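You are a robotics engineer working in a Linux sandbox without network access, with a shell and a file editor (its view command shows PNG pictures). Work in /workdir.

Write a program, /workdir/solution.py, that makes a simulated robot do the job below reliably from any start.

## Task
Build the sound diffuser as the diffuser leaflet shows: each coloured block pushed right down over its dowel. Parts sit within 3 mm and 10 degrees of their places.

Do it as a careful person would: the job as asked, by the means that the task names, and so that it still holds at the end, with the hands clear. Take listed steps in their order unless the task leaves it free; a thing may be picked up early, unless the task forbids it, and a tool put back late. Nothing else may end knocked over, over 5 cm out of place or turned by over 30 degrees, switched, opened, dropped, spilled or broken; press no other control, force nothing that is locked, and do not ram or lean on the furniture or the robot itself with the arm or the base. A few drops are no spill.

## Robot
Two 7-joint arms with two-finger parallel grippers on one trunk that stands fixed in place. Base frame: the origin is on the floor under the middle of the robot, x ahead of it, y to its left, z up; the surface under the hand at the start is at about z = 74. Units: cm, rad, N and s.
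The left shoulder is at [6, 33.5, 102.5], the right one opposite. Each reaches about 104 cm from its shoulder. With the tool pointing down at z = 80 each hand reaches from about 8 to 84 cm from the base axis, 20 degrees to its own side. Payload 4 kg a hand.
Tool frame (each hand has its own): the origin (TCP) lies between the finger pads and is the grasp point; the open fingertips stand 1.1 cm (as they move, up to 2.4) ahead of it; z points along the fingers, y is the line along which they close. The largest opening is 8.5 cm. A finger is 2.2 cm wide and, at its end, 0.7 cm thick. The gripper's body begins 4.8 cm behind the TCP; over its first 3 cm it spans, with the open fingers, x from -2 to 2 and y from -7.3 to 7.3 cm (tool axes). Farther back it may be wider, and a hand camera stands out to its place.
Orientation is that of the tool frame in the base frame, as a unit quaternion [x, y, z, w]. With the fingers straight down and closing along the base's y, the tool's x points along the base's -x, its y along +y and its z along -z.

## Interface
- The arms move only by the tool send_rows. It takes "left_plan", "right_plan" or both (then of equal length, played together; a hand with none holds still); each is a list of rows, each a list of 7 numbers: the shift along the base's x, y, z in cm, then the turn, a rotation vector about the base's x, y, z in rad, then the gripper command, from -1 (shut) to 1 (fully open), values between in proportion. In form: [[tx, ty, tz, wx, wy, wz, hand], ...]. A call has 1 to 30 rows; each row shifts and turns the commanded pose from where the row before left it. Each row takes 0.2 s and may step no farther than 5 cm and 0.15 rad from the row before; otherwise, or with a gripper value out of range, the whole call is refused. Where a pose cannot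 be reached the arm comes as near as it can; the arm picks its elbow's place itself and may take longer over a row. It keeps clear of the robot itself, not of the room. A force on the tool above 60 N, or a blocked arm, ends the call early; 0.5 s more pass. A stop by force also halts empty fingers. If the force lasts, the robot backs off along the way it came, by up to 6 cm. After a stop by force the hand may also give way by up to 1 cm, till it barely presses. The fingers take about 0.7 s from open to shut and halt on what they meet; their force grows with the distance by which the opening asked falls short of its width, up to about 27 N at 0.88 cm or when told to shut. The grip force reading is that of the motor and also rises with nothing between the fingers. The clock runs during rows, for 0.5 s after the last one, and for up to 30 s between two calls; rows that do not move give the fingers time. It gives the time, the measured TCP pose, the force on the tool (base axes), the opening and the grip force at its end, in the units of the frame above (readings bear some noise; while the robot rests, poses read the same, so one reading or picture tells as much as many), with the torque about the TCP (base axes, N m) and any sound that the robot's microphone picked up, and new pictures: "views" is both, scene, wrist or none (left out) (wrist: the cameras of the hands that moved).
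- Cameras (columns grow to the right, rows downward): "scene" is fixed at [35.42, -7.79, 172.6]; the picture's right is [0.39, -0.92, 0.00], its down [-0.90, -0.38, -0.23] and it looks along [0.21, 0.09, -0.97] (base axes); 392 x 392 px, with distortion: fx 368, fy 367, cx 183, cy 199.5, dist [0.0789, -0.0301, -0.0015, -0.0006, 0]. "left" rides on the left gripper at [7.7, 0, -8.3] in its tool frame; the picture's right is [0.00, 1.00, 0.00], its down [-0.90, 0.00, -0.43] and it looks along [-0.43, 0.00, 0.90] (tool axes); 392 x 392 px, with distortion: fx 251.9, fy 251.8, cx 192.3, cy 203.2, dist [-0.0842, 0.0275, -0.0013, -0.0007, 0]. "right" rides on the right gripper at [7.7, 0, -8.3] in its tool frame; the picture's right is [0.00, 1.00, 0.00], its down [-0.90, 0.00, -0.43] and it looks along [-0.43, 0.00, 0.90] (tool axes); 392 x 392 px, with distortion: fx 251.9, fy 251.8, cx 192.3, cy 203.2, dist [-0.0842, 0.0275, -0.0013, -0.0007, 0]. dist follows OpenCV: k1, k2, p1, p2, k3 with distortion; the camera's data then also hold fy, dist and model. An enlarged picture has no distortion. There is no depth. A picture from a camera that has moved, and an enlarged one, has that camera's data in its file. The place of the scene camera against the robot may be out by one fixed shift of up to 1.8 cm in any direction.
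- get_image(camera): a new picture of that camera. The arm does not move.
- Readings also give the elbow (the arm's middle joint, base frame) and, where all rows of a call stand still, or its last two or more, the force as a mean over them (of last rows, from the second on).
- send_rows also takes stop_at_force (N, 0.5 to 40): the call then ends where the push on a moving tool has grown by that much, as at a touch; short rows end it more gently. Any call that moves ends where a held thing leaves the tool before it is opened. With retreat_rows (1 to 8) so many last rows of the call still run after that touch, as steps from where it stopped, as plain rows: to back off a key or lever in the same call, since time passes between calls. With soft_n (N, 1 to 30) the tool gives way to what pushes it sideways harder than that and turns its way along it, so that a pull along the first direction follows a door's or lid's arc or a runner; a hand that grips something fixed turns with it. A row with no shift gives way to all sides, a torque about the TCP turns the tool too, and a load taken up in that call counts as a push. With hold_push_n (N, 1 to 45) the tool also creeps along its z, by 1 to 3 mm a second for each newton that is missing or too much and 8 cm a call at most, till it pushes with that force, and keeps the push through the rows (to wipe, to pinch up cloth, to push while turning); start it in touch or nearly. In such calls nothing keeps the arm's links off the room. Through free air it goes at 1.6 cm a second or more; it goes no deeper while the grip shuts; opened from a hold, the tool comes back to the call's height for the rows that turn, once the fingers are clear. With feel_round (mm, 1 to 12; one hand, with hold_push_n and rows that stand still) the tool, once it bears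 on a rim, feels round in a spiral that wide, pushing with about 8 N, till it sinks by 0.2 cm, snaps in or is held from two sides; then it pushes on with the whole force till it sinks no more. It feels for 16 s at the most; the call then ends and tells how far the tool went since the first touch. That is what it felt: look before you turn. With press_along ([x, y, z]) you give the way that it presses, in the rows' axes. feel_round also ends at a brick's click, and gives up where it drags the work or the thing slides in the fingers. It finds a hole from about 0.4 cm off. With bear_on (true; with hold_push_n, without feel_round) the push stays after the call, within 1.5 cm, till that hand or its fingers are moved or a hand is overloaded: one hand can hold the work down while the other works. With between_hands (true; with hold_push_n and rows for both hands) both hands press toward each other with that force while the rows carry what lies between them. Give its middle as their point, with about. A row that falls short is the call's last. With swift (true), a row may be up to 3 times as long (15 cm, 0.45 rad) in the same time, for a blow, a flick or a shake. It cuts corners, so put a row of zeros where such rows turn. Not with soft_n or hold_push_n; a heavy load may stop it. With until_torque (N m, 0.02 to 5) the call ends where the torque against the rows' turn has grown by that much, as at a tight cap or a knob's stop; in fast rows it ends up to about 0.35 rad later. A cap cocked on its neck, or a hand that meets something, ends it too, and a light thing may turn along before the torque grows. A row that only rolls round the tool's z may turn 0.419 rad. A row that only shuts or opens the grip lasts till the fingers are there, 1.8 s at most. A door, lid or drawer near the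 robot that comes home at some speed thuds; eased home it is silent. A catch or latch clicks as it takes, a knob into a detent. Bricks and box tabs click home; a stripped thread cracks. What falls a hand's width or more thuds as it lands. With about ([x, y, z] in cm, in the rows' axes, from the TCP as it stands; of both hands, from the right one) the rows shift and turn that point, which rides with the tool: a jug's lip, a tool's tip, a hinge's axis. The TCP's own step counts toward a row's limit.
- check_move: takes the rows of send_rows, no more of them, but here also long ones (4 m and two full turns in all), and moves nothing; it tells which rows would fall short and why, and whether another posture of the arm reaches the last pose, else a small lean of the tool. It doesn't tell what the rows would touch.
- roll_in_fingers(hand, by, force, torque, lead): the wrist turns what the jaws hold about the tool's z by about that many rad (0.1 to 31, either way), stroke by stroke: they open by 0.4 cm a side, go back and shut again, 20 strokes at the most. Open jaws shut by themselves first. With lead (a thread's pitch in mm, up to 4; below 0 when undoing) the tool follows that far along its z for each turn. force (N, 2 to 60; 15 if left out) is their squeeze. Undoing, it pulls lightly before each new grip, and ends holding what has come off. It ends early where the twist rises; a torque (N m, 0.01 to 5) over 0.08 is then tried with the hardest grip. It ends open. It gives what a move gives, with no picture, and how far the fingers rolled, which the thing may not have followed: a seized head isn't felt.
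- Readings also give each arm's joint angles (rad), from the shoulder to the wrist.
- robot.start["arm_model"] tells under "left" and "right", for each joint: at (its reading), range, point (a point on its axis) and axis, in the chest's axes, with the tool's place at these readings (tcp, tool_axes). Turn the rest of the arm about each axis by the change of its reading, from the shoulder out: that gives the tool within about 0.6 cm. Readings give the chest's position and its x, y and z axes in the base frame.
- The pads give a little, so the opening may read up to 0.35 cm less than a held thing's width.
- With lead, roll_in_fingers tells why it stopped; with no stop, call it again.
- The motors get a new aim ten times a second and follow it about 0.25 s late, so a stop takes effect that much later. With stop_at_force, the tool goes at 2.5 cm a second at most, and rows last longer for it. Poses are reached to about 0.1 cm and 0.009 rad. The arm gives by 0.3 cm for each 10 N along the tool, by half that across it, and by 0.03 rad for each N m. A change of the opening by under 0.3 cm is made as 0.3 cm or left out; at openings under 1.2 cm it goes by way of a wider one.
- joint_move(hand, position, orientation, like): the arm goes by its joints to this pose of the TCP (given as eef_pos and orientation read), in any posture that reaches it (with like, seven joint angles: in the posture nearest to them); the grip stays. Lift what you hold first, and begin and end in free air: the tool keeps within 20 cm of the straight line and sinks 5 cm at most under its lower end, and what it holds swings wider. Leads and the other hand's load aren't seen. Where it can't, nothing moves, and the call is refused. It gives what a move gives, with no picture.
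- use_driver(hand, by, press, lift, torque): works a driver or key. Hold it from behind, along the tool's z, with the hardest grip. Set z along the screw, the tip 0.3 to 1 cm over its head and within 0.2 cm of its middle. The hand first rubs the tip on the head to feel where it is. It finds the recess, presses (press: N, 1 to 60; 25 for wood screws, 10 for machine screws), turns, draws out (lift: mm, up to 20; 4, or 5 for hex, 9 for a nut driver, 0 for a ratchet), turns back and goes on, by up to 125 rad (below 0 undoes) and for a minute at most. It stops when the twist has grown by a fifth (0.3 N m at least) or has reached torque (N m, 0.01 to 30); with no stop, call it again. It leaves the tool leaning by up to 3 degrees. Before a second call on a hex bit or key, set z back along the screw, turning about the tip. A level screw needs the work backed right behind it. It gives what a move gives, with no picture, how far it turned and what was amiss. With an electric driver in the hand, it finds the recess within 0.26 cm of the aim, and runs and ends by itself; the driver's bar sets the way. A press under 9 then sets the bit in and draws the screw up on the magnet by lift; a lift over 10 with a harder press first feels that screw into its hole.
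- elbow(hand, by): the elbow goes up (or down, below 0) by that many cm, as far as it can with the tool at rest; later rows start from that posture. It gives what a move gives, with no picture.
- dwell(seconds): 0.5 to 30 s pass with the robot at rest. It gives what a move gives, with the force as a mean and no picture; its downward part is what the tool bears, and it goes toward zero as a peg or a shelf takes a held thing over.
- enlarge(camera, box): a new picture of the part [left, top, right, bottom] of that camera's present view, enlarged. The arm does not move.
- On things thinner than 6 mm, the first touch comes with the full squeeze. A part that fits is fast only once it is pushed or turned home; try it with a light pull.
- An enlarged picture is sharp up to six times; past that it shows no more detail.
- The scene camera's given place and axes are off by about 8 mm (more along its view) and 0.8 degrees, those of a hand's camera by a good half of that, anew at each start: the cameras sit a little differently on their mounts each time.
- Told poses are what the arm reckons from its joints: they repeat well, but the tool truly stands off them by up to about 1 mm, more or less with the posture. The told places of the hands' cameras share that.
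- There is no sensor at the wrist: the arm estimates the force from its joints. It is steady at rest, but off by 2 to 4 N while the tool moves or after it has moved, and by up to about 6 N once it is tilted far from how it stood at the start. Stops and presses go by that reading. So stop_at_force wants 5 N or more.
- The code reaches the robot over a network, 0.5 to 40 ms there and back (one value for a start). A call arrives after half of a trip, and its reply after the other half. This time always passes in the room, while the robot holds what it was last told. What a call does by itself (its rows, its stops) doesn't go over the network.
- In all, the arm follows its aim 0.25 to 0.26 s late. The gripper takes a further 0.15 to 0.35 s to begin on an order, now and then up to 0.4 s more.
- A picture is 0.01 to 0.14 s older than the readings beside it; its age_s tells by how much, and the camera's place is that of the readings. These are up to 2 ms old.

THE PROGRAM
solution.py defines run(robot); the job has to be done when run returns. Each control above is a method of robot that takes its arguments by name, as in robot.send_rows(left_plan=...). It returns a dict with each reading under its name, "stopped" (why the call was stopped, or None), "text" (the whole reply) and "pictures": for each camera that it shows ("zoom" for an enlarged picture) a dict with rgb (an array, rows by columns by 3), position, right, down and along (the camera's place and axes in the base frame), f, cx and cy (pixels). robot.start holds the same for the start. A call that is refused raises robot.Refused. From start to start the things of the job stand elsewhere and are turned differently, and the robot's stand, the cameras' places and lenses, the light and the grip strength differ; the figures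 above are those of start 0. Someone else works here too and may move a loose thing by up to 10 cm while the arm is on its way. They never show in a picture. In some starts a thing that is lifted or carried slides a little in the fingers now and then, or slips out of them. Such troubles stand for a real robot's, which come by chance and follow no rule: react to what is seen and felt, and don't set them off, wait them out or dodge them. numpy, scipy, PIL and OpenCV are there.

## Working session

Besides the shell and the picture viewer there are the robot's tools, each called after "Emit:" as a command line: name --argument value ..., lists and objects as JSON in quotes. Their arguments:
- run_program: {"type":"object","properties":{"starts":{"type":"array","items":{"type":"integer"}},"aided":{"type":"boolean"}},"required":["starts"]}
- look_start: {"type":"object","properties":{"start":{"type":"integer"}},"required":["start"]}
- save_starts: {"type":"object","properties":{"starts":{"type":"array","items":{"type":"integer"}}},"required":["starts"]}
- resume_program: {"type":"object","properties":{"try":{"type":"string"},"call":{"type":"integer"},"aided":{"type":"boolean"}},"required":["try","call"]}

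Start 0 reads:
time_s: 0.0
left_eef_pos: [51.67, 16.89, 103.39]
left_orientation: [0.0, 1.0, 0.0, 0.0]
left_force: [0.0, 0.0, 0.0]
left_ft_torque: [0.0, 0.0, 0.0]
left_opening: 8.5
left_grasp_force: 0.2
left_joint angles: [-0.079, 0.525, -0.709, 1.325, 0.337, 1.412, 2.527]
left_elbow: [26.59, 35.31, 139.1]
right_eef_pos: [55.58, -29.48, 97.94]
right_orientation: [0.002, 1.0, 0.001, -0.001]
right_force: [0.0, 0.0, 0.0]
right_ft_torque: [0.0, 0.0, 0.0]
right_opening: 8.5
right_grasp_force: 0.0
right_joint angles: [-0.489, 0.724, -1.054, 1.389, 0.625, 1.386, 2.571]
right_elbow: [29.92, -46.61, 134.4]
chest position: [-0.0, -0.01, 102.48]
chest axes: [[1.0, 0.0, 0.0], [0.0, 1.0, 0.0], [0.0, 0.0, 1.0]]
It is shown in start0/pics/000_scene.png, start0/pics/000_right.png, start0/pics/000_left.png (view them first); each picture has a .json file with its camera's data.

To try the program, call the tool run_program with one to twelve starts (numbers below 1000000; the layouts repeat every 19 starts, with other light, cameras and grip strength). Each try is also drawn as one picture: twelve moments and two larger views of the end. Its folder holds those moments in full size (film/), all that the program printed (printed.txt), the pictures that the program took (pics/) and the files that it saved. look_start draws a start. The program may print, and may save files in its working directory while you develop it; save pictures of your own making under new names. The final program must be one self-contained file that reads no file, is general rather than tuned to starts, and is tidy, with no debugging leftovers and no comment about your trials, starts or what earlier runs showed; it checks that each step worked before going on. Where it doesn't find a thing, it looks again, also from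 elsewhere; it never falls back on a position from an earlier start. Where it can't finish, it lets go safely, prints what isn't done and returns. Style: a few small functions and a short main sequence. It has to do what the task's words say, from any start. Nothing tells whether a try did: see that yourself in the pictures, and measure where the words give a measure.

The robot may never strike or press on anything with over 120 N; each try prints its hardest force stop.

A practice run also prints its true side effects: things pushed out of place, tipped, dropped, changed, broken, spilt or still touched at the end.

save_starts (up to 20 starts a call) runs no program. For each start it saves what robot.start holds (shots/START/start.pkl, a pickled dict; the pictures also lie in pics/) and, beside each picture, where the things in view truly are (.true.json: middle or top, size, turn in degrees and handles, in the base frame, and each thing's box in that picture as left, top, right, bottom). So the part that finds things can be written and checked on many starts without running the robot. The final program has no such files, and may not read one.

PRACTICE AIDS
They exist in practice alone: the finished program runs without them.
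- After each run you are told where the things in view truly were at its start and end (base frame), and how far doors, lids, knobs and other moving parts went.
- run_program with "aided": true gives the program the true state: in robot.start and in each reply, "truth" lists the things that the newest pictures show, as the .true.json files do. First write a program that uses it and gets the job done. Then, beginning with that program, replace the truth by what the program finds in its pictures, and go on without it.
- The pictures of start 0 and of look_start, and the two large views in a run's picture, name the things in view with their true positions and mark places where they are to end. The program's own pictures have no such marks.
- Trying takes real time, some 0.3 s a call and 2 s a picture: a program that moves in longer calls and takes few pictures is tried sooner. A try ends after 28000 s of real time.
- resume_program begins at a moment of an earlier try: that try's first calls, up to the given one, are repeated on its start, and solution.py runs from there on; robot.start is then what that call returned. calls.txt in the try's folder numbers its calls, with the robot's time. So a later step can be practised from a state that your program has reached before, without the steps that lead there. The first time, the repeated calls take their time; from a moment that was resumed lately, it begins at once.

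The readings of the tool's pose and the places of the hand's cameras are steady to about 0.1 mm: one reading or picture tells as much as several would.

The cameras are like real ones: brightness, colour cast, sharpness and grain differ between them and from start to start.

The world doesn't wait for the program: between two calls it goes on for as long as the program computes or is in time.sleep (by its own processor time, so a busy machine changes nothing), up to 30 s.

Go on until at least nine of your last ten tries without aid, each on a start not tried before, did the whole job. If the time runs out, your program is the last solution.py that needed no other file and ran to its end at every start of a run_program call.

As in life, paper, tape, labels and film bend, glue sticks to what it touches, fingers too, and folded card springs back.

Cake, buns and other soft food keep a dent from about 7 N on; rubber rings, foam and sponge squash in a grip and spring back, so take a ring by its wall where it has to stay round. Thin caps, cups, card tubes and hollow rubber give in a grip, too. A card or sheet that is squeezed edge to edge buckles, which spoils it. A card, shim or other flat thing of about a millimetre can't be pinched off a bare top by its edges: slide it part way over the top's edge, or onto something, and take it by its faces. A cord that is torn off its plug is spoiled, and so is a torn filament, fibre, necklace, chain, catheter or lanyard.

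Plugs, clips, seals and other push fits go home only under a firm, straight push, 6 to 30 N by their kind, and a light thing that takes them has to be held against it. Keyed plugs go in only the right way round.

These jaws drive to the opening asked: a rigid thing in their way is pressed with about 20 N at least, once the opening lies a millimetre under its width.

```bash
cd /workdir && ls -laR . | head -50 && cat start0/pics/*.json
```

```text
.:
total 16
drwxr-xr-x  4 agent agent 4096 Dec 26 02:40 .
drwxr-xr-x 22 root  root  4096 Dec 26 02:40 ..
drwxr-xr-x  2 agent agent 4096 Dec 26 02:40 pics
drwxr-xr-x  3 agent agent 4096 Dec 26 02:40 start0

./pics:
total 8
drwxr-xr-x 2 agent agent 4096 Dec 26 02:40 .
drwxr-xr-x 4 agent agent 4096 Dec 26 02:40 ..

./start0:
total 12
drwxr-xr-x 3 agent agent 4096 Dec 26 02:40 .
drwxr-xr-x 4 agent agent 4096 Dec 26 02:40 ..
drwxr-xr-x 2 agent agent 4096 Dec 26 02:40 pics

./start0/pics:
total 704
drwxr-xr-x 2 agent agent   4096 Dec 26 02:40 .
drwxr-xr-x 3 agent agent   4096 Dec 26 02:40 ..
-rw-r--r-- 1 agent agent    275 Jan  1  1970 000_left.json
-rw-r--r-- 1 agent agent 217666 Jan  1  1970 000_left.png
-rw-r--r-- 1 agent agent    276 Jan  1  1970 000_right.json
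-rw-r--r-- 1 agent agent 216084 Jan  1  1970 000_right.png
-rw-r--r-- 1 agent agent    274 Jan  1  1970 000_scene.json
-rw-r--r-- 1 agent agent 259128 Jan  1  1970 000_scene.png
{"position": [43.94, 16.84, 111.75], "right": [-0.0009, 1.0, -0.0022], "down": [0.9027, 0.0018, 0.4303], "along": [0.4303, -0.0017, -0.9027], "f": 251.9, "cx": 192.3, "cy": 203.2, "fy": 251.8, "dist": [-0.0842, 0.0275, -0.0013, -0.0007, 0], "model": "radial", "age_s": 0.115}{"position": [48.02, -29.56, 106.36], "right": [0.0017, 1.0, -0.0009], "down": [0.9039, -0.0012, 0.4278], "along": [0.4278, -0.0016, -0.9039], "f": 251.9, "cx": 192.3, "cy": 203.2, "fy": 251.8, "dist": [-0.0842, 0.0275, -0.0013, -0.0007, 0], "model": "radial", "age_s": 0.115}{"position": [35.42, -7.79, 172.6], "right": [0.3874, -0.9219, 0.0], "down": [-0.898, -0.3773, -0.2262], "along": [0.2085, 0.0876, -0.9741], "f": 368.0, "cx": 183.0, "cy": 199.5, "fy": 367.0, "dist": [0.0789, -0.0301, -0.0015, -0.0006, 0], "model": "radial", "age_s": 0.128}
```

View /workdir/start0/pics/000_scene.png

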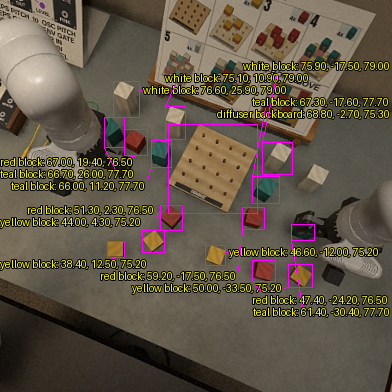

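View /workdir/start0/pics/000_left.png

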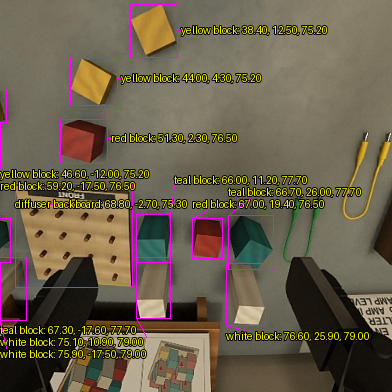

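View /workdir/start0/pics/000_right.png

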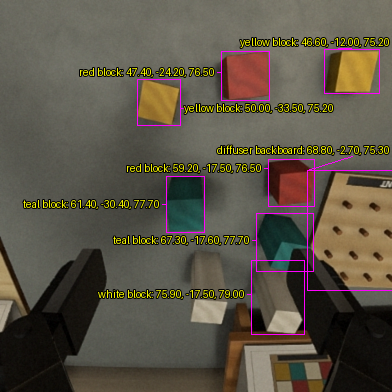

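Emit:
save_starts --starts '[0,1,2,3,4,5,6,7,8,9,10,11,12,13,14,15,16,17,18]'

```text
shots/0: start.pkl, pics/000_scene.true.json, pics/000_right.true.json, pics/000_left.true.json
shots/1: start.pkl, pics/000_scene.true.json, pics/000_right.true.json, pics/000_left.true.json
shots/2: start.pkl, pics/000_scene.true.json, pics/000_right.true.json, pics/000_left.true.json
shots/3: start.pkl, pics/000_scene.true.json, pics/000_right.true.json, pics/000_left.true.json
shots/4: start.pkl, pics/000_scene.true.json, pics/000_right.true.json, pics/000_left.true.json
shots/5: start.pkl, pics/000_scene.true.json, pics/000_right.true.json, pics/000_left.true.json
shots/6: start.pkl, pics/000_scene.true.json, pics/000_right.true.json, pics/000_left.true.json
shots/7: start.pkl, pics/000_scene.true.json, pics/000_right.true.json, pics/000_left.true.json
shots/8: start.pkl, pics/000_scene.true.json, pics/000_right.true.json, pics/000_left.true.json
shots/9: start.pkl, pics/000_scene.true.json, pics/000_right.true.json, pics/000_left.true.json
shots/10: start.pkl, pics/000_scene.true.json, pics/000_right.true.json, pics/000_left.true.json
shots/11: start.pkl, pics/000_scene.true.json, pics/000_right.true.json, pics/000_left.true.json
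shots/12: start.pkl, pics/000_scene.true.json, pics/000_right.true.json, pics/000_left.true.json
shots/13: start.pkl, pics/000_scene.true.json, pics/000_right.true.json, pics/000_left.true.json
shots/14: start.pkl, pics/000_scene.true.json, pics/000_right.true.json, pics/000_left.true.json
shots/15: start.pkl, pics/000_scene.true.json, pics/000_right.true.json, pics/000_left.true.json
shots/16: start.pkl, pics/000_scene.true.json, pics/000_right.true.json, pics/000_left.true.json
shots/17: start.pkl, pics/000_scene.true.json, pics/000_right.true.json, pics/000_left.true.json
shots/18: start.pkl, pics/000_scene.true.json, pics/000_right.true.json, pics/000_left.true.json
```

```bash
cd /workdir && ls -R shots | head -40; nproc; free -g; python3 -c "import cv2, scipy, numpy, sys; print(cv2.__version__, scipy.__version__, numpy.__version__, sys.version)"; pip list 2>/dev/null | head -50
```

```text
shots:
0
1
10
11
12
13
14
15
16
17
18
2
3
4
5
6
7
8
9

shots/0:
pics
start.pkl

shots/0/pics:
000_left.json
000_left.png
000_left.true.json
000_right.json
000_right.png
000_right.true.json
000_scene.json
000_scene.png
000_scene.true.json

shots/1:
pics
start.pkl

2
               total        used        free      shared  buff/cache   available
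Mem:               3           0           3           0           0           3
Swap:              0           0           0
4.12.0 1.16.1 2.3.5 3.13.15 (main, Aug  5 2026, 12:25:43) [GCC 15.3.0]
```

```bash
cd /workdir && python3 -c "
import pickle, json
d=pickle.load(open('shots/0/start.pkl','rb'))
for k,v in d.items():
    if k=='pictures':
        for c,p in v.items(): print(c,{kk:(vv if kk!='rgb' else vv.shape) for kk,vv in p.items()})
    else: print(k,repr(v)[:3000])
"; cat shots/0/pics/000_scene.true.json; echo; python3 -c "
from PIL import Image
for s in [0]:
    im=Image.open(f'shots/{s}/pics/000_scene.png').resize((1176,1176),Image.BICUBIC); im.save('/tmp/a.png')
"
```

```text
stopped None
text 'time_s: 0.0\nleft_eef_pos: [51.67, 16.89, 103.39]\nleft_orientation: [0.0, 1.0, 0.0, 0.0]\nleft_force: [0.0, 0.0, 0.0]\nleft_ft_torque: [0.0, 0.0, 0.0]\nleft_opening: 8.5\nleft_grasp_force: 0.2\nleft_joint angles: [-0.079, 0.525, -0.709, 1.325, 0.337, 1.412, 2.527]\nleft_elbow: [26.59, 35.31, 139.1]\nright_eef_pos: [55.58, -29.48, 97.94]\nright_orientation: [0.002, 1.0, 0.001, -0.001]\nright_force: [0.0, 0.0, 0.0]\nright_ft_torque: [0.0, 0.0, 0.0]\nright_opening: 8.5\nright_grasp_force: 0.0\nright_joint angles: [-0.489, 0.724, -1.054, 1.389, 0.625, 1.386, 2.571]\nright_elbow: [29.92, -46.61, 134.4]\nchest position: [-0.0, -0.01, 102.48]\nchest axes: [[1.0, 0.0, 0.0], [0.0, 1.0, 0.0], [0.0, 0.0, 1.0]]'
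time_s 0.0
left_eef_pos [51.67, 16.89, 103.39]
left_orientation [0.0, 1.0, 0.0, 0.0]
left_force [0.0, 0.0, 0.0]
left_ft_torque [0.0, 0.0, 0.0]
left_opening 8.5
left_grasp_force 0.2
left_joint angles [-0.079, 0.525, -0.709, 1.325, 0.337, 1.412, 2.527]
left_elbow [26.59, 35.31, 139.1]
right_eef_pos [55.58, -29.48, 97.94]
right_orientation [0.002, 1.0, 0.001, -0.001]
right_force [0.0, 0.0, 0.0]
right_ft_torque [0.0, 0.0, 0.0]
right_opening 8.5
right_grasp_force 0.0
right_joint angles [-0.489, 0.724, -1.054, 1.389, 0.625, 1.386, 2.571]
right_elbow [29.92, -46.61, 134.4]
chest position [-0.0, -0.01, 102.48]
chest axes [[1.0, 0.0, 0.0], [0.0, 1.0, 0.0], [0.0, 0.0, 1.0]]
scene {'position': array([ 35.42,  -7.79, 172.6 ]), 'right': array([ 0.3874, -0.9219,  0.    ]), 'down': array([-0.898 , -0.3773, -0.2262]), 'along': array([ 0.2085,  0.0876, -0.9741]), 'f': 368.0, 'cx': 183.0, 'cy': 199.5, 'fy': 367.0, 'dist': array([ 0.0789, -0.0301, -0.0015, -0.0006,  0.    ]), 'model': 'radial', 'age_s': 0.128, 'rgb': (392, 392, 3)}
right {'position': array([ 48.02, -29.56, 106.36]), 'right': array([ 1.7e-03,  1.0e+00, -9.0e-04]), 'down': array([ 0.9039, -0.0012,  0.4278]), 'along': array([ 0.4278, -0.0016, -0.9039]), 'f': 251.9, 'cx': 192.3, 'cy': 203.2, 'fy': 251.8, 'dist': array([-0.0842,  0.0275, -0.0013, -0.0007,  0.    ]), 'model': 'radial', 'age_s': 0.115, 'rgb': (392, 392, 3)}
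left {'position': array([ 43.94,  16.84, 111.75]), 'right': array([-9.0e-04,  1.0e+00, -2.2e-03]), 'down': array([0.9027, 0.0018, 0.4303]), 'along': array([ 0.4303, -0.0017, -0.9027]), 'f': 251.9, 'cx': 192.3, 'cy': 203.2, 'fy': 251.8, 'dist': array([-0.0842,  0.0275, -0.0013, -0.0007,  0.    ]), 'model': 'radial', 'age_s': 0.115, 'rgb': (392, 392, 3)}
arm_model {'left': {'at': [-0.07871, 0.52482, -0.70791, 1.32453, 0.33632, 1.41145, 2.52776], 'range': [[-3.05433, 3.05433], [-2.19911, 2.19911], [-3.05433, 3.05433], [0.03491, 2.53073], [-3.05433, 3.05433], [-2.04204, 2.04204], [-3.05433, 3.05433]], 'point': [[6.0, 33.0, -12.84], [5.96, 33.54, 0.0], [16.42, 35.0, 18.21], [26.6, 35.32, 36.62], [43.11, 22.95, 33.53], [51.65, 16.91, 31.86], [51.64, 16.9, 15.11]], 'axis': [[0.0, 0.0, -1.0], [-0.0787, 0.9969, 0.0], [0.4995, 0.0394, 0.8654], [0.5012, 0.8017, -0.3258], [0.8071, -0.5688, -0.1582], [0.5761, 0.8174, 0.0001], [0.0005, -0.0001, -1.0]], 'slides': [False, False, False, False, False, False, False], 'tcp': [51.65, 16.89, 0.91], 'tool_axes': [[-1.0, 0.0002, -0.0005], [0.0002, 1.0, -0.0001], [0.0005, -0.0001, -1.0]]}, 'right': {'at': [-0.48834, 0.72431, -1.0547, 1.38858, 0.62413, 1.38492, 2.57122], 'range': [[-3.05433, 3.05433], [-2.19911, 2.19911], [-3.05433, 3.05433], [0.03491, 2.53073], [-3.05433, 3.05433], [-2.04204, 2.04204], [-3.05433, 3.05433]], 'point': [[6.0, -33.0, -12.84], [5.75, -33.47, 0.0], [17.76, -40.58, 15.76], [29.85, -46.64, 31.88], [46.9, -35.15, 28.38], [55.66, -29.54, 26.41], [55.61, -29.5, 9.66]], 'axis': [[0.0, 0.0, 1.0], [0.4691, 0.8831, 0.0], [-0.5852, 0.3108, -0.749], [-0.3438, 0.7414, 0.5763], [-0.8283, -0.5286, 0.1858], [-0.5376, 0.8432, 0.0026], [0.0023, -0.0016, 1.0]], 'slides': [False, False, False, False, False, False, False], 'tcp': [55.58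, -29.48, -4.54], 'tool_axes': [[-1.0, 0.0028, 0.0023], [0.0028, 1.0, 0.0016], [-0.0023, 0.0016, -1.0]]}}
{"time_s": 0.0, "things": [{"name": "diffuser backboard", "centre": [68.8, -2.7, 75.3], "size": [18.0, 19.4, 2.6], "yaw": -95.0, "tilt": 0, "foot_top_z": [74.0, 76.6], "box": [168, 124, 257, 213]}, {"name": "yellow block", "centre": [38.4, 12.5, 75.2], "size": [4.0, 4.0, 2.5], "yaw": 23.0, "tilt": 0, "foot_top_z": [74.0, 76.5], "box": [107, 241, 124, 257]}, {"name": "yellow block", "centre": [44.0, 4.3, 75.2], "size": [4.0, 4.0, 2.5], "yaw": -120.0, "tilt": 0, "foot_top_z": [74.0, 76.5], "box": [142, 230, 164, 252]}, {"name": "yellow block", "centre": [46.6, -12.0, 75.2], "size": [4.0, 4.0, 2.5], "yaw": -88.0, "tilt": 0, "foot_top_z": [74.0, 76.5], "box": [205, 245, 225, 265]}, {"name": "yellow block", "centre": [50.0, -33.5, 75.2], "size": [4.0, 4.0, 2.5], "yaw": 76.0, "tilt": 0, "foot_top_z": [74.0, 76.5], "box": [288, 264, 312, 287]}, {"name": "red block", "centre": [67.0, 19.4, 76.5], "size": [4.0, 4.0, 5.0], "yaw": -98.0, "tilt": 0, "foot_top_z": [74.0, 79.0], "box": [124, 129, 147, 155]}, {"name": "red block", "centre": [51.3, 2.3, 76.5], "size": [4.0, 4.0, 5.0], "yaw": -17.0, "tilt": 0, "foot_top_z": [74.0, 79.0], "box": [160, 205, 182, 230]}, {"name": "red block", "centre": [59.2, -17.5, 76.5], "size": [4.0, 4.0, 5.0], "yaw": -84.0, "tilt": 0, "foot_top_z": [74.0, 79.0], "box": [242, 207, 264, 229]}, {"name": "red block", "centre": [47.4, -24.2, 76.5], "size": [4.0, 4.0, 5.0], "yaw": -83.0, "tilt": 0, "foot_top_z": [74.0, 79.0], "box": [252, 260, 275, 281]}, {"name": "teal block", "centre": [66.7, 26.0, 77.7], "size": [4.0, 4.0, 7.5], "yaw": -118.0, "tilt": 0, "foot_top_z": [74.0, 81.5], "box": [104, 117, 124, 147]}, {"name": "teal block", "centre": [66.0, 11.2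, 77.7], "size": [4.0, 4.0, 7.5], "yaw": -88.0, "tilt": 0, "foot_top_z": [74.0, 81.5], "box": [151, 140, 171, 167]}, {"name": "teal block", "centre": [67.3, -17.6, 77.7], "size": [4.0, 4.0, 7.5], "yaw": -102.0, "tilt": 0, "foot_top_z": [74.0, 81.5], "box": [252, 176, 279, 203]}, {"name": "teal block", "centre": [61.4, -30.4, 77.7], "size": [4.0, 4.0, 7.5], "yaw": -87.0, "tilt": 0, "foot_top_z": [74.0, 81.5], "box": [291, 224, 314, 240]}, {"name": "white block", "centre": [76.6, 25.9, 79.0], "size": [4.0, 4.0, 10.0], "yaw": -96.0, "tilt": 0, "foot_top_z": [74.0, 84.0], "box": [113, 81, 139, 117]}, {"name": "white block", "centre": [75.1, 10.9, 79.0], "size": [4.0, 4.0, 10.0], "yaw": 2.0, "tilt": 0, "foot_top_z": [74.0, 84.0], "box": [165, 106, 185, 139]}, {"name": "white block", "centre": [75.9, -17.5, 79.0], "size": [4.0, 4.0, 10.0], "yaw": -99.0, "tilt": 0, "foot_top_z": [74.0, 84.0], "box": [262, 142, 292, 174]}]}
```

View /tmp/a.png

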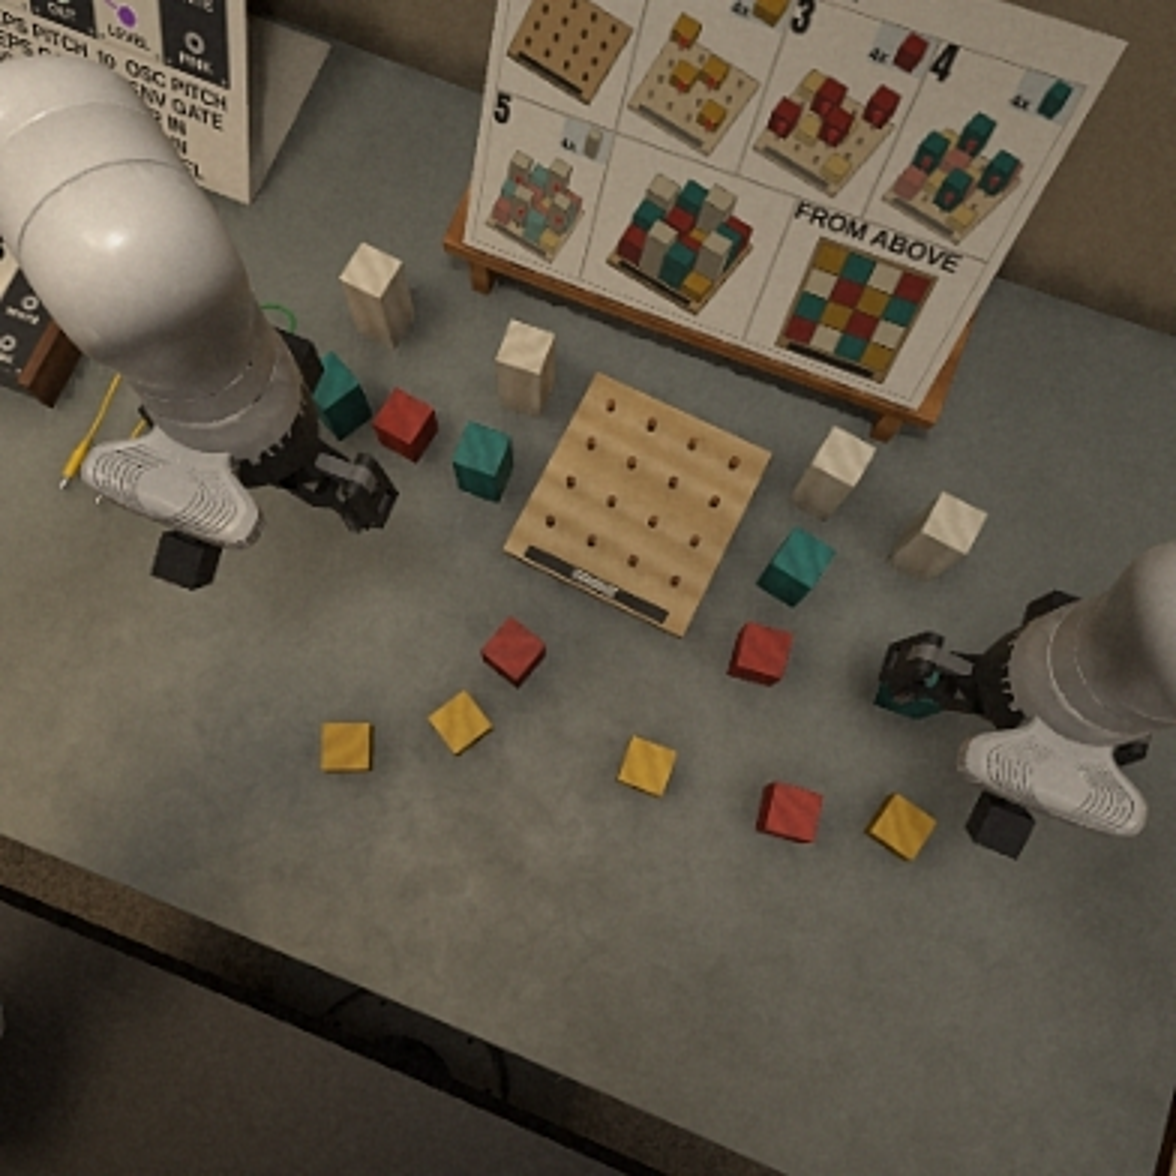

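```bash
cd /workdir && python3 -c "
from PIL import Image
for k,rng in enumerate([range(1,7),range(7,13),range(13,19)]):
    W=Image.new('RGB',(3*600,2*600))
    for i,s in enumerate(rng):
        W.paste(Image.open(f'shots/{s}/pics/000_scene.png').resize((600,600),Image.BICUBIC),((i%3)*600,(i//3)*600))
    W.save(f'/tmp/m{k}.png')
"
python3 -c "
import json,pickle
for s in range(19):
    th={}
    for c in ['scene','left','right']:
        for t in json.load(open(f'shots/{s}/pics/000_{c}.true.json'))['things']:
            th[(t['name'],tuple(t['centre']))]=t
    d=pickle.load(open(f'shots/{s}/start.pkl','rb'))
    print(s,len(th),d['left_eef_pos'],d['right_eef_pos'],d['pictures']['scene']['position'],d['pictures']['scene']['f'],d['pictures']['left']['f'],d['chest position'])
    for k,t in th.items():
        if 'block' not in k[0]: print('   ',t)
    import collections
    print('   ',collections.Counter((k[0],tuple(t['size']),tuple(t['foot_top_z'])) for k,t in th.items() if 'block' in k[0]))
"
```

```text
0 16 [51.67, 16.89, 103.39] [55.58, -29.48, 97.94] [ 35.42  -7.79 172.6 ] 368.0 251.9 [-0.0, -0.01, 102.48]
    {'name': 'diffuser backboard', 'centre': [68.8, -2.7, 75.3], 'size': [18.0, 19.4, 2.6], 'yaw': -95.0, 'tilt': 0, 'foot_top_z': [74.0, 76.6], 'box': [307, 170, 398, 290]}
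    Counter({('yellow block', (4.0, 4.0, 2.5), (74.0, 76.5)): 4, ('red block', (4.0, 4.0, 5.0), (74.0, 79.0)): 4, ('teal block', (4.0, 4.0, 7.5), (74.0, 81.5)): 4, ('white block', (4.0, 4.0, 10.0), (74.0, 84.0)): 3})
1 16 [43.39, 15.16, 107.09] [46.74, -27.88, 104.45] [ 26.69  -3.8  174.41] 379.2 251.9 [-0.0, -0.01, 102.5]
    {'name': 'diffuser backboard', 'centre': [56.1, -7.2, 75.3], 'size': [18.0, 19.4, 2.6], 'yaw': -179.0, 'tilt': 0, 'foot_top_z': [74.0, 76.6], 'box': [250, 140, 386, 242]}
    Counter({('yellow block', (4.0, 4.0, 2.5), (74.0, 76.5)): 4, ('red block', (4.0, 4.0, 5.0), (74.0, 79.0)): 4, ('teal block', (4.0, 4.0, 7.5), (74.0, 81.5)): 4, ('white block', (4.0, 4.0, 10.0), (74.0, 84.0)): 3})
2 16 [50.59, 19.84, 104.76] [54.83, -30.48, 97.89] [ 27.88 -16.64 208.03] 550.5 251.9 [-0.01, -0.01, 102.49]
    {'name': 'diffuser backboard', 'centre': [48.2, 0.3, 75.3], 'size': [18.0, 19.4, 2.6], 'yaw': -90.0, 'tilt': 0, 'foot_top_z': [74.0, 76.6], 'box': [348, 10, 398, 178]}
    Counter({('yellow block', (4.0, 4.0, 2.5), (74.0, 76.5)): 4, ('red block', (4.0, 4.0, 5.0), (74.0, 79.0)): 4, ('teal block', (4.0, 4.0, 7.5), (74.0, 81.5)): 4, ('white block', (4.0, 4.0, 10.0), (74.0, 84.0)): 3})
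3 16 [46.61, 57.65, 103.02] [55.9, -33.61, 99.89] [ 41.84   7.2  185.45] 471.6 251.9 [-0.0, 0.01, 102.49]
    {'name': 'diffuser backboard', 'centre': [68.5, -10.3, 75.3], 'size': [18.0, 19.4, 2.6], 'yaw': -179.0, 'tilt': 0, 'foot_top_z': [74.0, 76.6], 'box': [274, 170, 398, 276]}
    Counter({('yellow block', (4.0, 4.0, 2.5), (74.0, 76.5)): 4, ('red block', (4.0, 4.0, 5.0), (74.0, 79.0)): 4, ('teal block', (4.0, 4.0, 7.5), (74.0, 81.5)): 4, ('white block', (4.0, 4.0, 10.0), (74.0, 84.0)): 3})
4 16 [52.08, 15.63, 100.86] [48.59, -31.09, 103.68] [ 42.85 -19.43 168.54] 395.5 251.9 [-0.01, 0.01, 102.49]
    {'name': 'diffuser backboard', 'centre': [67.2, -1.6, 75.3], 'size': [18.0, 19.4, 2.6], 'yaw': 174.0, 'tilt': 0, 'foot_top_z': [74.0, 76.6], 'box': [296, 193, 399, 285]}
    Counter({('yellow block', (4.0, 4.0, 2.5), (74.0, 76.5)): 4, ('red block', (4.0, 4.0, 5.0), (74.0, 79.0)): 4, ('teal block', (4.0, 4.0, 7.5), (74.0, 81.5)): 4, ('white block', (4.0, 4.0, 10.0), (74.0, 84.0)): 3})
5 16 [53.35, 26.07, 100.54] [50.0, -21.39, 105.99] [ 24.69   1.05 173.59] 382.6 251.9 [-0.01, -0.01, 102.49]
    {'name': 'diffuser backboard', 'centre': [72.7, -2.7, 75.3], 'size': [18.0, 19.4, 2.6], 'yaw': 87.0, 'tilt': 0, 'foot_top_z': [74.0, 76.6], 'box': [232, 208, 345, 296]}
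    Counter({('yellow block', (4.0, 4.0, 2.5), (74.0, 76.5)): 4, ('red block', (4.0, 4.0, 5.0), (74.0, 79.0)): 4, ('teal block', (4.0, 4.0, 7.5), (74.0, 81.5)): 4, ('white block', (4.0, 4.0, 10.0), (74.0, 84.0)): 3})
6 16 [52.67, 13.14, 101.33] [49.88, -21.57, 101.28] [ 44.84 -21.37 173.96] 439.0 251.9 [-0.01, 0.02, 102.48]
    {'name': 'diffuser backboard', 'centre': [64.0, -1.2, 75.3], 'size': [18.0, 19.4, 2.6], 'yaw': 175.0, 'tilt': 0, 'foot_top_z': [74.0, 76.6], 'box': [244, 178, 388, 284]}
    Counter({('yellow block', (4.0, 4.0, 2.5), (74.0, 76.5)): 4, ('red block', (4.0, 4.0, 5.0), (74.0, 79.0)): 4, ('teal block', (4.0, 4.0, 7.5), (74.0, 81.5)): 4, ('white block', (4.0, 4.0, 10.0), (74.0, 84.0)): 3})
7 16 [42.7, 17.1, 106.37] [49.06, -23.38, 104.2] [ 39.74   5.92 171.34] 410.4 251.9 [-0.0, 0.01, 102.49]
    {'name': 'diffuser backboard', 'centre': [66.0, -1.4, 75.3], 'size': [18.0, 19.4, 2.6], 'yaw': -85.0, 'tilt': 0, 'foot_top_z': [74.0, 76.6], 'box': [261, 181, 374, 282]}
    Counter({('yellow block', (4.0, 4.0, 2.5), (74.0, 76.5)): 4, ('red block', (4.0, 4.0, 5.0), (74.0, 79.0)): 4, ('teal block', (4.0, 4.0, 7.5), (74.0, 81.5)): 4, ('white block', (4.0, 4.0, 10.0), (74.0, 84.0)): 3})
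8 16 [50.66, 19.71, 104.11] [55.33, -29.46, 98.69] [ 28.71  -8.48 167.09] 360.7 251.9 [-0.0, -0.01, 102.48]
    {'name': 'diffuser backboard', 'centre': [49.5, -0.4, 75.3], 'size': [18.0, 19.4, 2.6], 'yaw': 175.0, 'tilt': 0, 'foot_top_z': [74.0, 76.6], 'box': [329, -1, 398, 173]}
    Counter({('yellow block', (4.0, 4.0, 2.5), (74.0, 76.5)): 4, ('red block', (4.0, 4.0, 5.0), (74.0, 79.0)): 4, ('teal block', (4.0, 4.0, 7.5), (74.0, 81.5)): 4, ('white block', (4.0, 4.0, 10.0), (74.0, 84.0)): 3})
9 16 [49.13, 23.27, 102.18] [53.13, -11.33, 98.4] [ 41.91   4.22 175.11] 365.1 251.9 [-0.01, 0.0, 102.49]
    {'name': 'diffuser backboard', 'centre': [44.2, 10.2, 75.3], 'size': [18.0, 19.4, 2.6], 'yaw': -90.0, 'tilt': 0, 'foot_top_z': [74.0, 76.6], 'box': [280, -3, 398, 159]}
    Counter({('yellow block', (4.0, 4.0, 2.5), (74.0, 76.5)): 4, ('red block', (4.0, 4.0, 5.0), (74.0, 79.0)): 4, ('teal block', (4.0, 4.0, 7.5), (74.0, 81.5)): 4, ('white block', (4.0, 4.0, 10.0), (74.0, 84.0)): 3})
10 16 [50.52, 19.89, 98.73] [48.99, -23.55, 101.4] [ 41.74  -5.39 169.48] 370.6 251.9 [-0.0, -0.01, 102.48]
    {'name': 'diffuser backboard', 'centre': [66.5, -1.3, 75.3], 'size': [18.0, 19.4, 2.6], 'yaw': -91.0, 'tilt': 0, 'foot_top_z': [74.0, 76.6], 'box': [256, 196, 381, 291]}
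    Counter({('yellow block', (4.0, 4.0, 2.5), (74.0, 76.5)): 4, ('red block', (4.0, 4.0, 5.0), (74.0, 79.0)): 4, ('teal block', (4.0, 4.0, 7.5), (74.0, 81.5)): 4, ('white block', (4.0, 4.0, 10.0), (74.0, 84.0)): 3})
11 16 [43.81, 13.94, 107.46] [54.95, -38.57, 98.29] [3.0170e+01 2.0000e-02 1.7156e+02] 399.5 251.9 [0.01, -0.02, 102.46]
    {'name': 'diffuser backboard', 'centre': [61.7, -6.1, 75.3], 'size': [18.0, 19.4, 2.6], 'yaw': -89.0, 'tilt': 0, 'foot_top_z': [74.0, 76.6], 'box': [349, 123, 398, 254]}
    Counter({('yellow block', (4.0, 4.0, 2.5), (74.0, 76.5)): 4, ('red block', (4.0, 4.0, 5.0), (74.0, 79.0)): 4, ('teal block', (4.0, 4.0, 7.5), (74.0, 81.5)): 4, ('white block', (4.0, 4.0, 10.0), (74.0, 84.0)): 3})
12 16 [52.86, 12.86, 101.24] [46.3, -28.53, 105.52] [ 40.59 -19.71 169.15] 372.0 251.9 [0.01, -0.0, 102.48]
    {'name': 'diffuser backboard', 'centre': [55.5, -11.0, 75.3], 'size': [18.0, 19.4, 2.6], 'yaw': 179.0, 'tilt': 0, 'foot_top_z': [74.0, 76.6], 'box': [231, 139, 362, 241]}
    Counter({('yellow block', (4.0, 4.0, 2.5), (74.0, 76.5)): 4, ('red block', (4.0, 4.0, 5.0), (74.0, 79.0)): 4, ('teal block', (4.0, 4.0, 7.5), (74.0, 81.5)): 4, ('white block', (4.0, 4.0, 10.0), (74.0, 84.0)): 3})
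13 16 [50.34, 20.51, 99.82] [50.37, -20.55, 102.5] [ 28.2    5.22 169.02] 362.6 251.9 [-0.02, -0.0, 102.49]
    {'name': 'diffuser backboard', 'centre': [61.2, -3.1, 75.3], 'size': [18.0, 19.4, 2.6], 'yaw': -90.0, 'tilt': 0, 'foot_top_z': [74.0, 76.6], 'box': [239, 148, 369, 258]}
    Counter({('yellow block', (4.0, 4.0, 2.5), (74.0, 76.5)): 4, ('red block', (4.0, 4.0, 5.0), (74.0, 79.0)): 4, ('teal block', (4.0, 4.0, 7.5), (74.0, 81.5)): 4, ('white block', (4.0, 4.0, 10.0), (74.0, 84.0)): 3})
14 16 [53.36, 10.46, 97.81] [41.55, -19.59, 108.09] [ 41.61 -16.34 171.37] 357.8 251.9 [-0.0, -0.0, 102.47]
    {'name': 'diffuser backboard', 'centre': [70.7, -5.2, 75.3], 'size': [18.0, 19.4, 2.6], 'yaw': -86.0, 'tilt': 0, 'foot_top_z': [74.0, 76.6], 'box': [218, 233, 308, 310]}
    Counter({('yellow block', (4.0, 4.0, 2.5), (74.0, 76.5)): 4, ('red block', (4.0, 4.0, 5.0), (74.0, 79.0)): 4, ('teal block', (4.0, 4.0, 7.5), (74.0, 81.5)): 4, ('white block', (4.0, 4.0, 10.0), (74.0, 84.0)): 3})
15 16 [50.47, 20.16, 100.57] [43.76, -14.1, 108.27] [ 46.62   4.77 170.52] 342.7 251.9 [0.0, -0.01, 102.48]
    {'name': 'diffuser backboard', 'centre': [53.9, 4.1, 75.3], 'size': [18.0, 19.4, 2.6], 'yaw': -167.0, 'tilt': 0, 'foot_top_z': [74.0, 76.6], 'box': [231, 130, 349, 244]}
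    Counter({('yellow block', (4.0, 4.0, 2.5), (74.0, 76.5)): 4, ('red block', (4.0, 4.0, 5.0), (74.0, 79.0)): 4, ('teal block', (4.0, 4.0, 7.5), (74.0, 81.5)): 4, ('white block', (4.0, 4.0, 10.0), (74.0, 84.0)): 3})
16 16 [49.45, 22.62, 97.99] [48.68, -24.19, 98.43] [ 37.27  -5.19 178.6 ] 332.7 251.9 [0.01, -0.01, 102.49]
    {'name': 'diffuser backboard', 'centre': [62.9, -1.0, 75.3], 'size': [18.0, 19.4, 2.6], 'yaw': 87.0, 'tilt': 0, 'foot_top_z': [74.0, 76.6], 'box': [272, 174, 398, 289]}
    Counter({('yellow block', (4.0, 4.0, 2.5), (74.0, 76.5)): 4, ('red block', (4.0, 4.0, 5.0), (74.0, 79.0)): 4, ('teal block', (4.0, 4.0, 7.5), (74.0, 81.5)): 4, ('white block', (4.0, 4.0, 10.0), (74.0, 84.0)): 3})
17 16 [43.25, 15.59, 108.32] [48.38, -24.74, 100.92] [ 31.11  -2.47 168.39] 406.8 251.9 [-0.01, -0.0, 102.48]
    {'name': 'diffuser backboard', 'centre': [67.0, 0.2, 75.3], 'size': [18.0, 19.4, 2.6], 'yaw': 89.0, 'tilt': 0, 'foot_top_z': [74.0, 76.6], 'box': [275, 200, 399, 299]}
    Counter({('yellow block', (4.0, 4.0, 2.5), (74.0, 76.5)): 4, ('red block', (4.0, 4.0, 5.0), (74.0, 79.0)): 4, ('teal block', (4.0, 4.0, 7.5), (74.0, 81.5)): 4, ('white block', (4.0, 4.0, 10.0), (74.0, 84.0)): 3})
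18 16 [52.57, 13.75, 101.4] [45.98, -29.0, 104.39] [ 37.61 -18.85 170.19] 365.0 251.9 [-0.0, 0.0, 102.49]
    {'name': 'diffuser backboard', 'centre': [65.0, -2.3, 75.3], 'size': [18.0, 19.4, 2.6], 'yaw': -94.0, 'tilt': 0, 'foot_top_z': [74.0, 76.6], 'box': [283, 192, 399, 288]}
    Counter({('yellow block', (4.0, 4.0, 2.5), (74.0, 76.5)): 4, ('red block', (4.0, 4.0, 5.0), (74.0, 79.0)): 4, ('teal block', (4.0, 4.0, 7.5), (74.0, 81.5)): 4, ('white block', (4.0, 4.0, 10.0), (74.0, 84.0)): 3})
```

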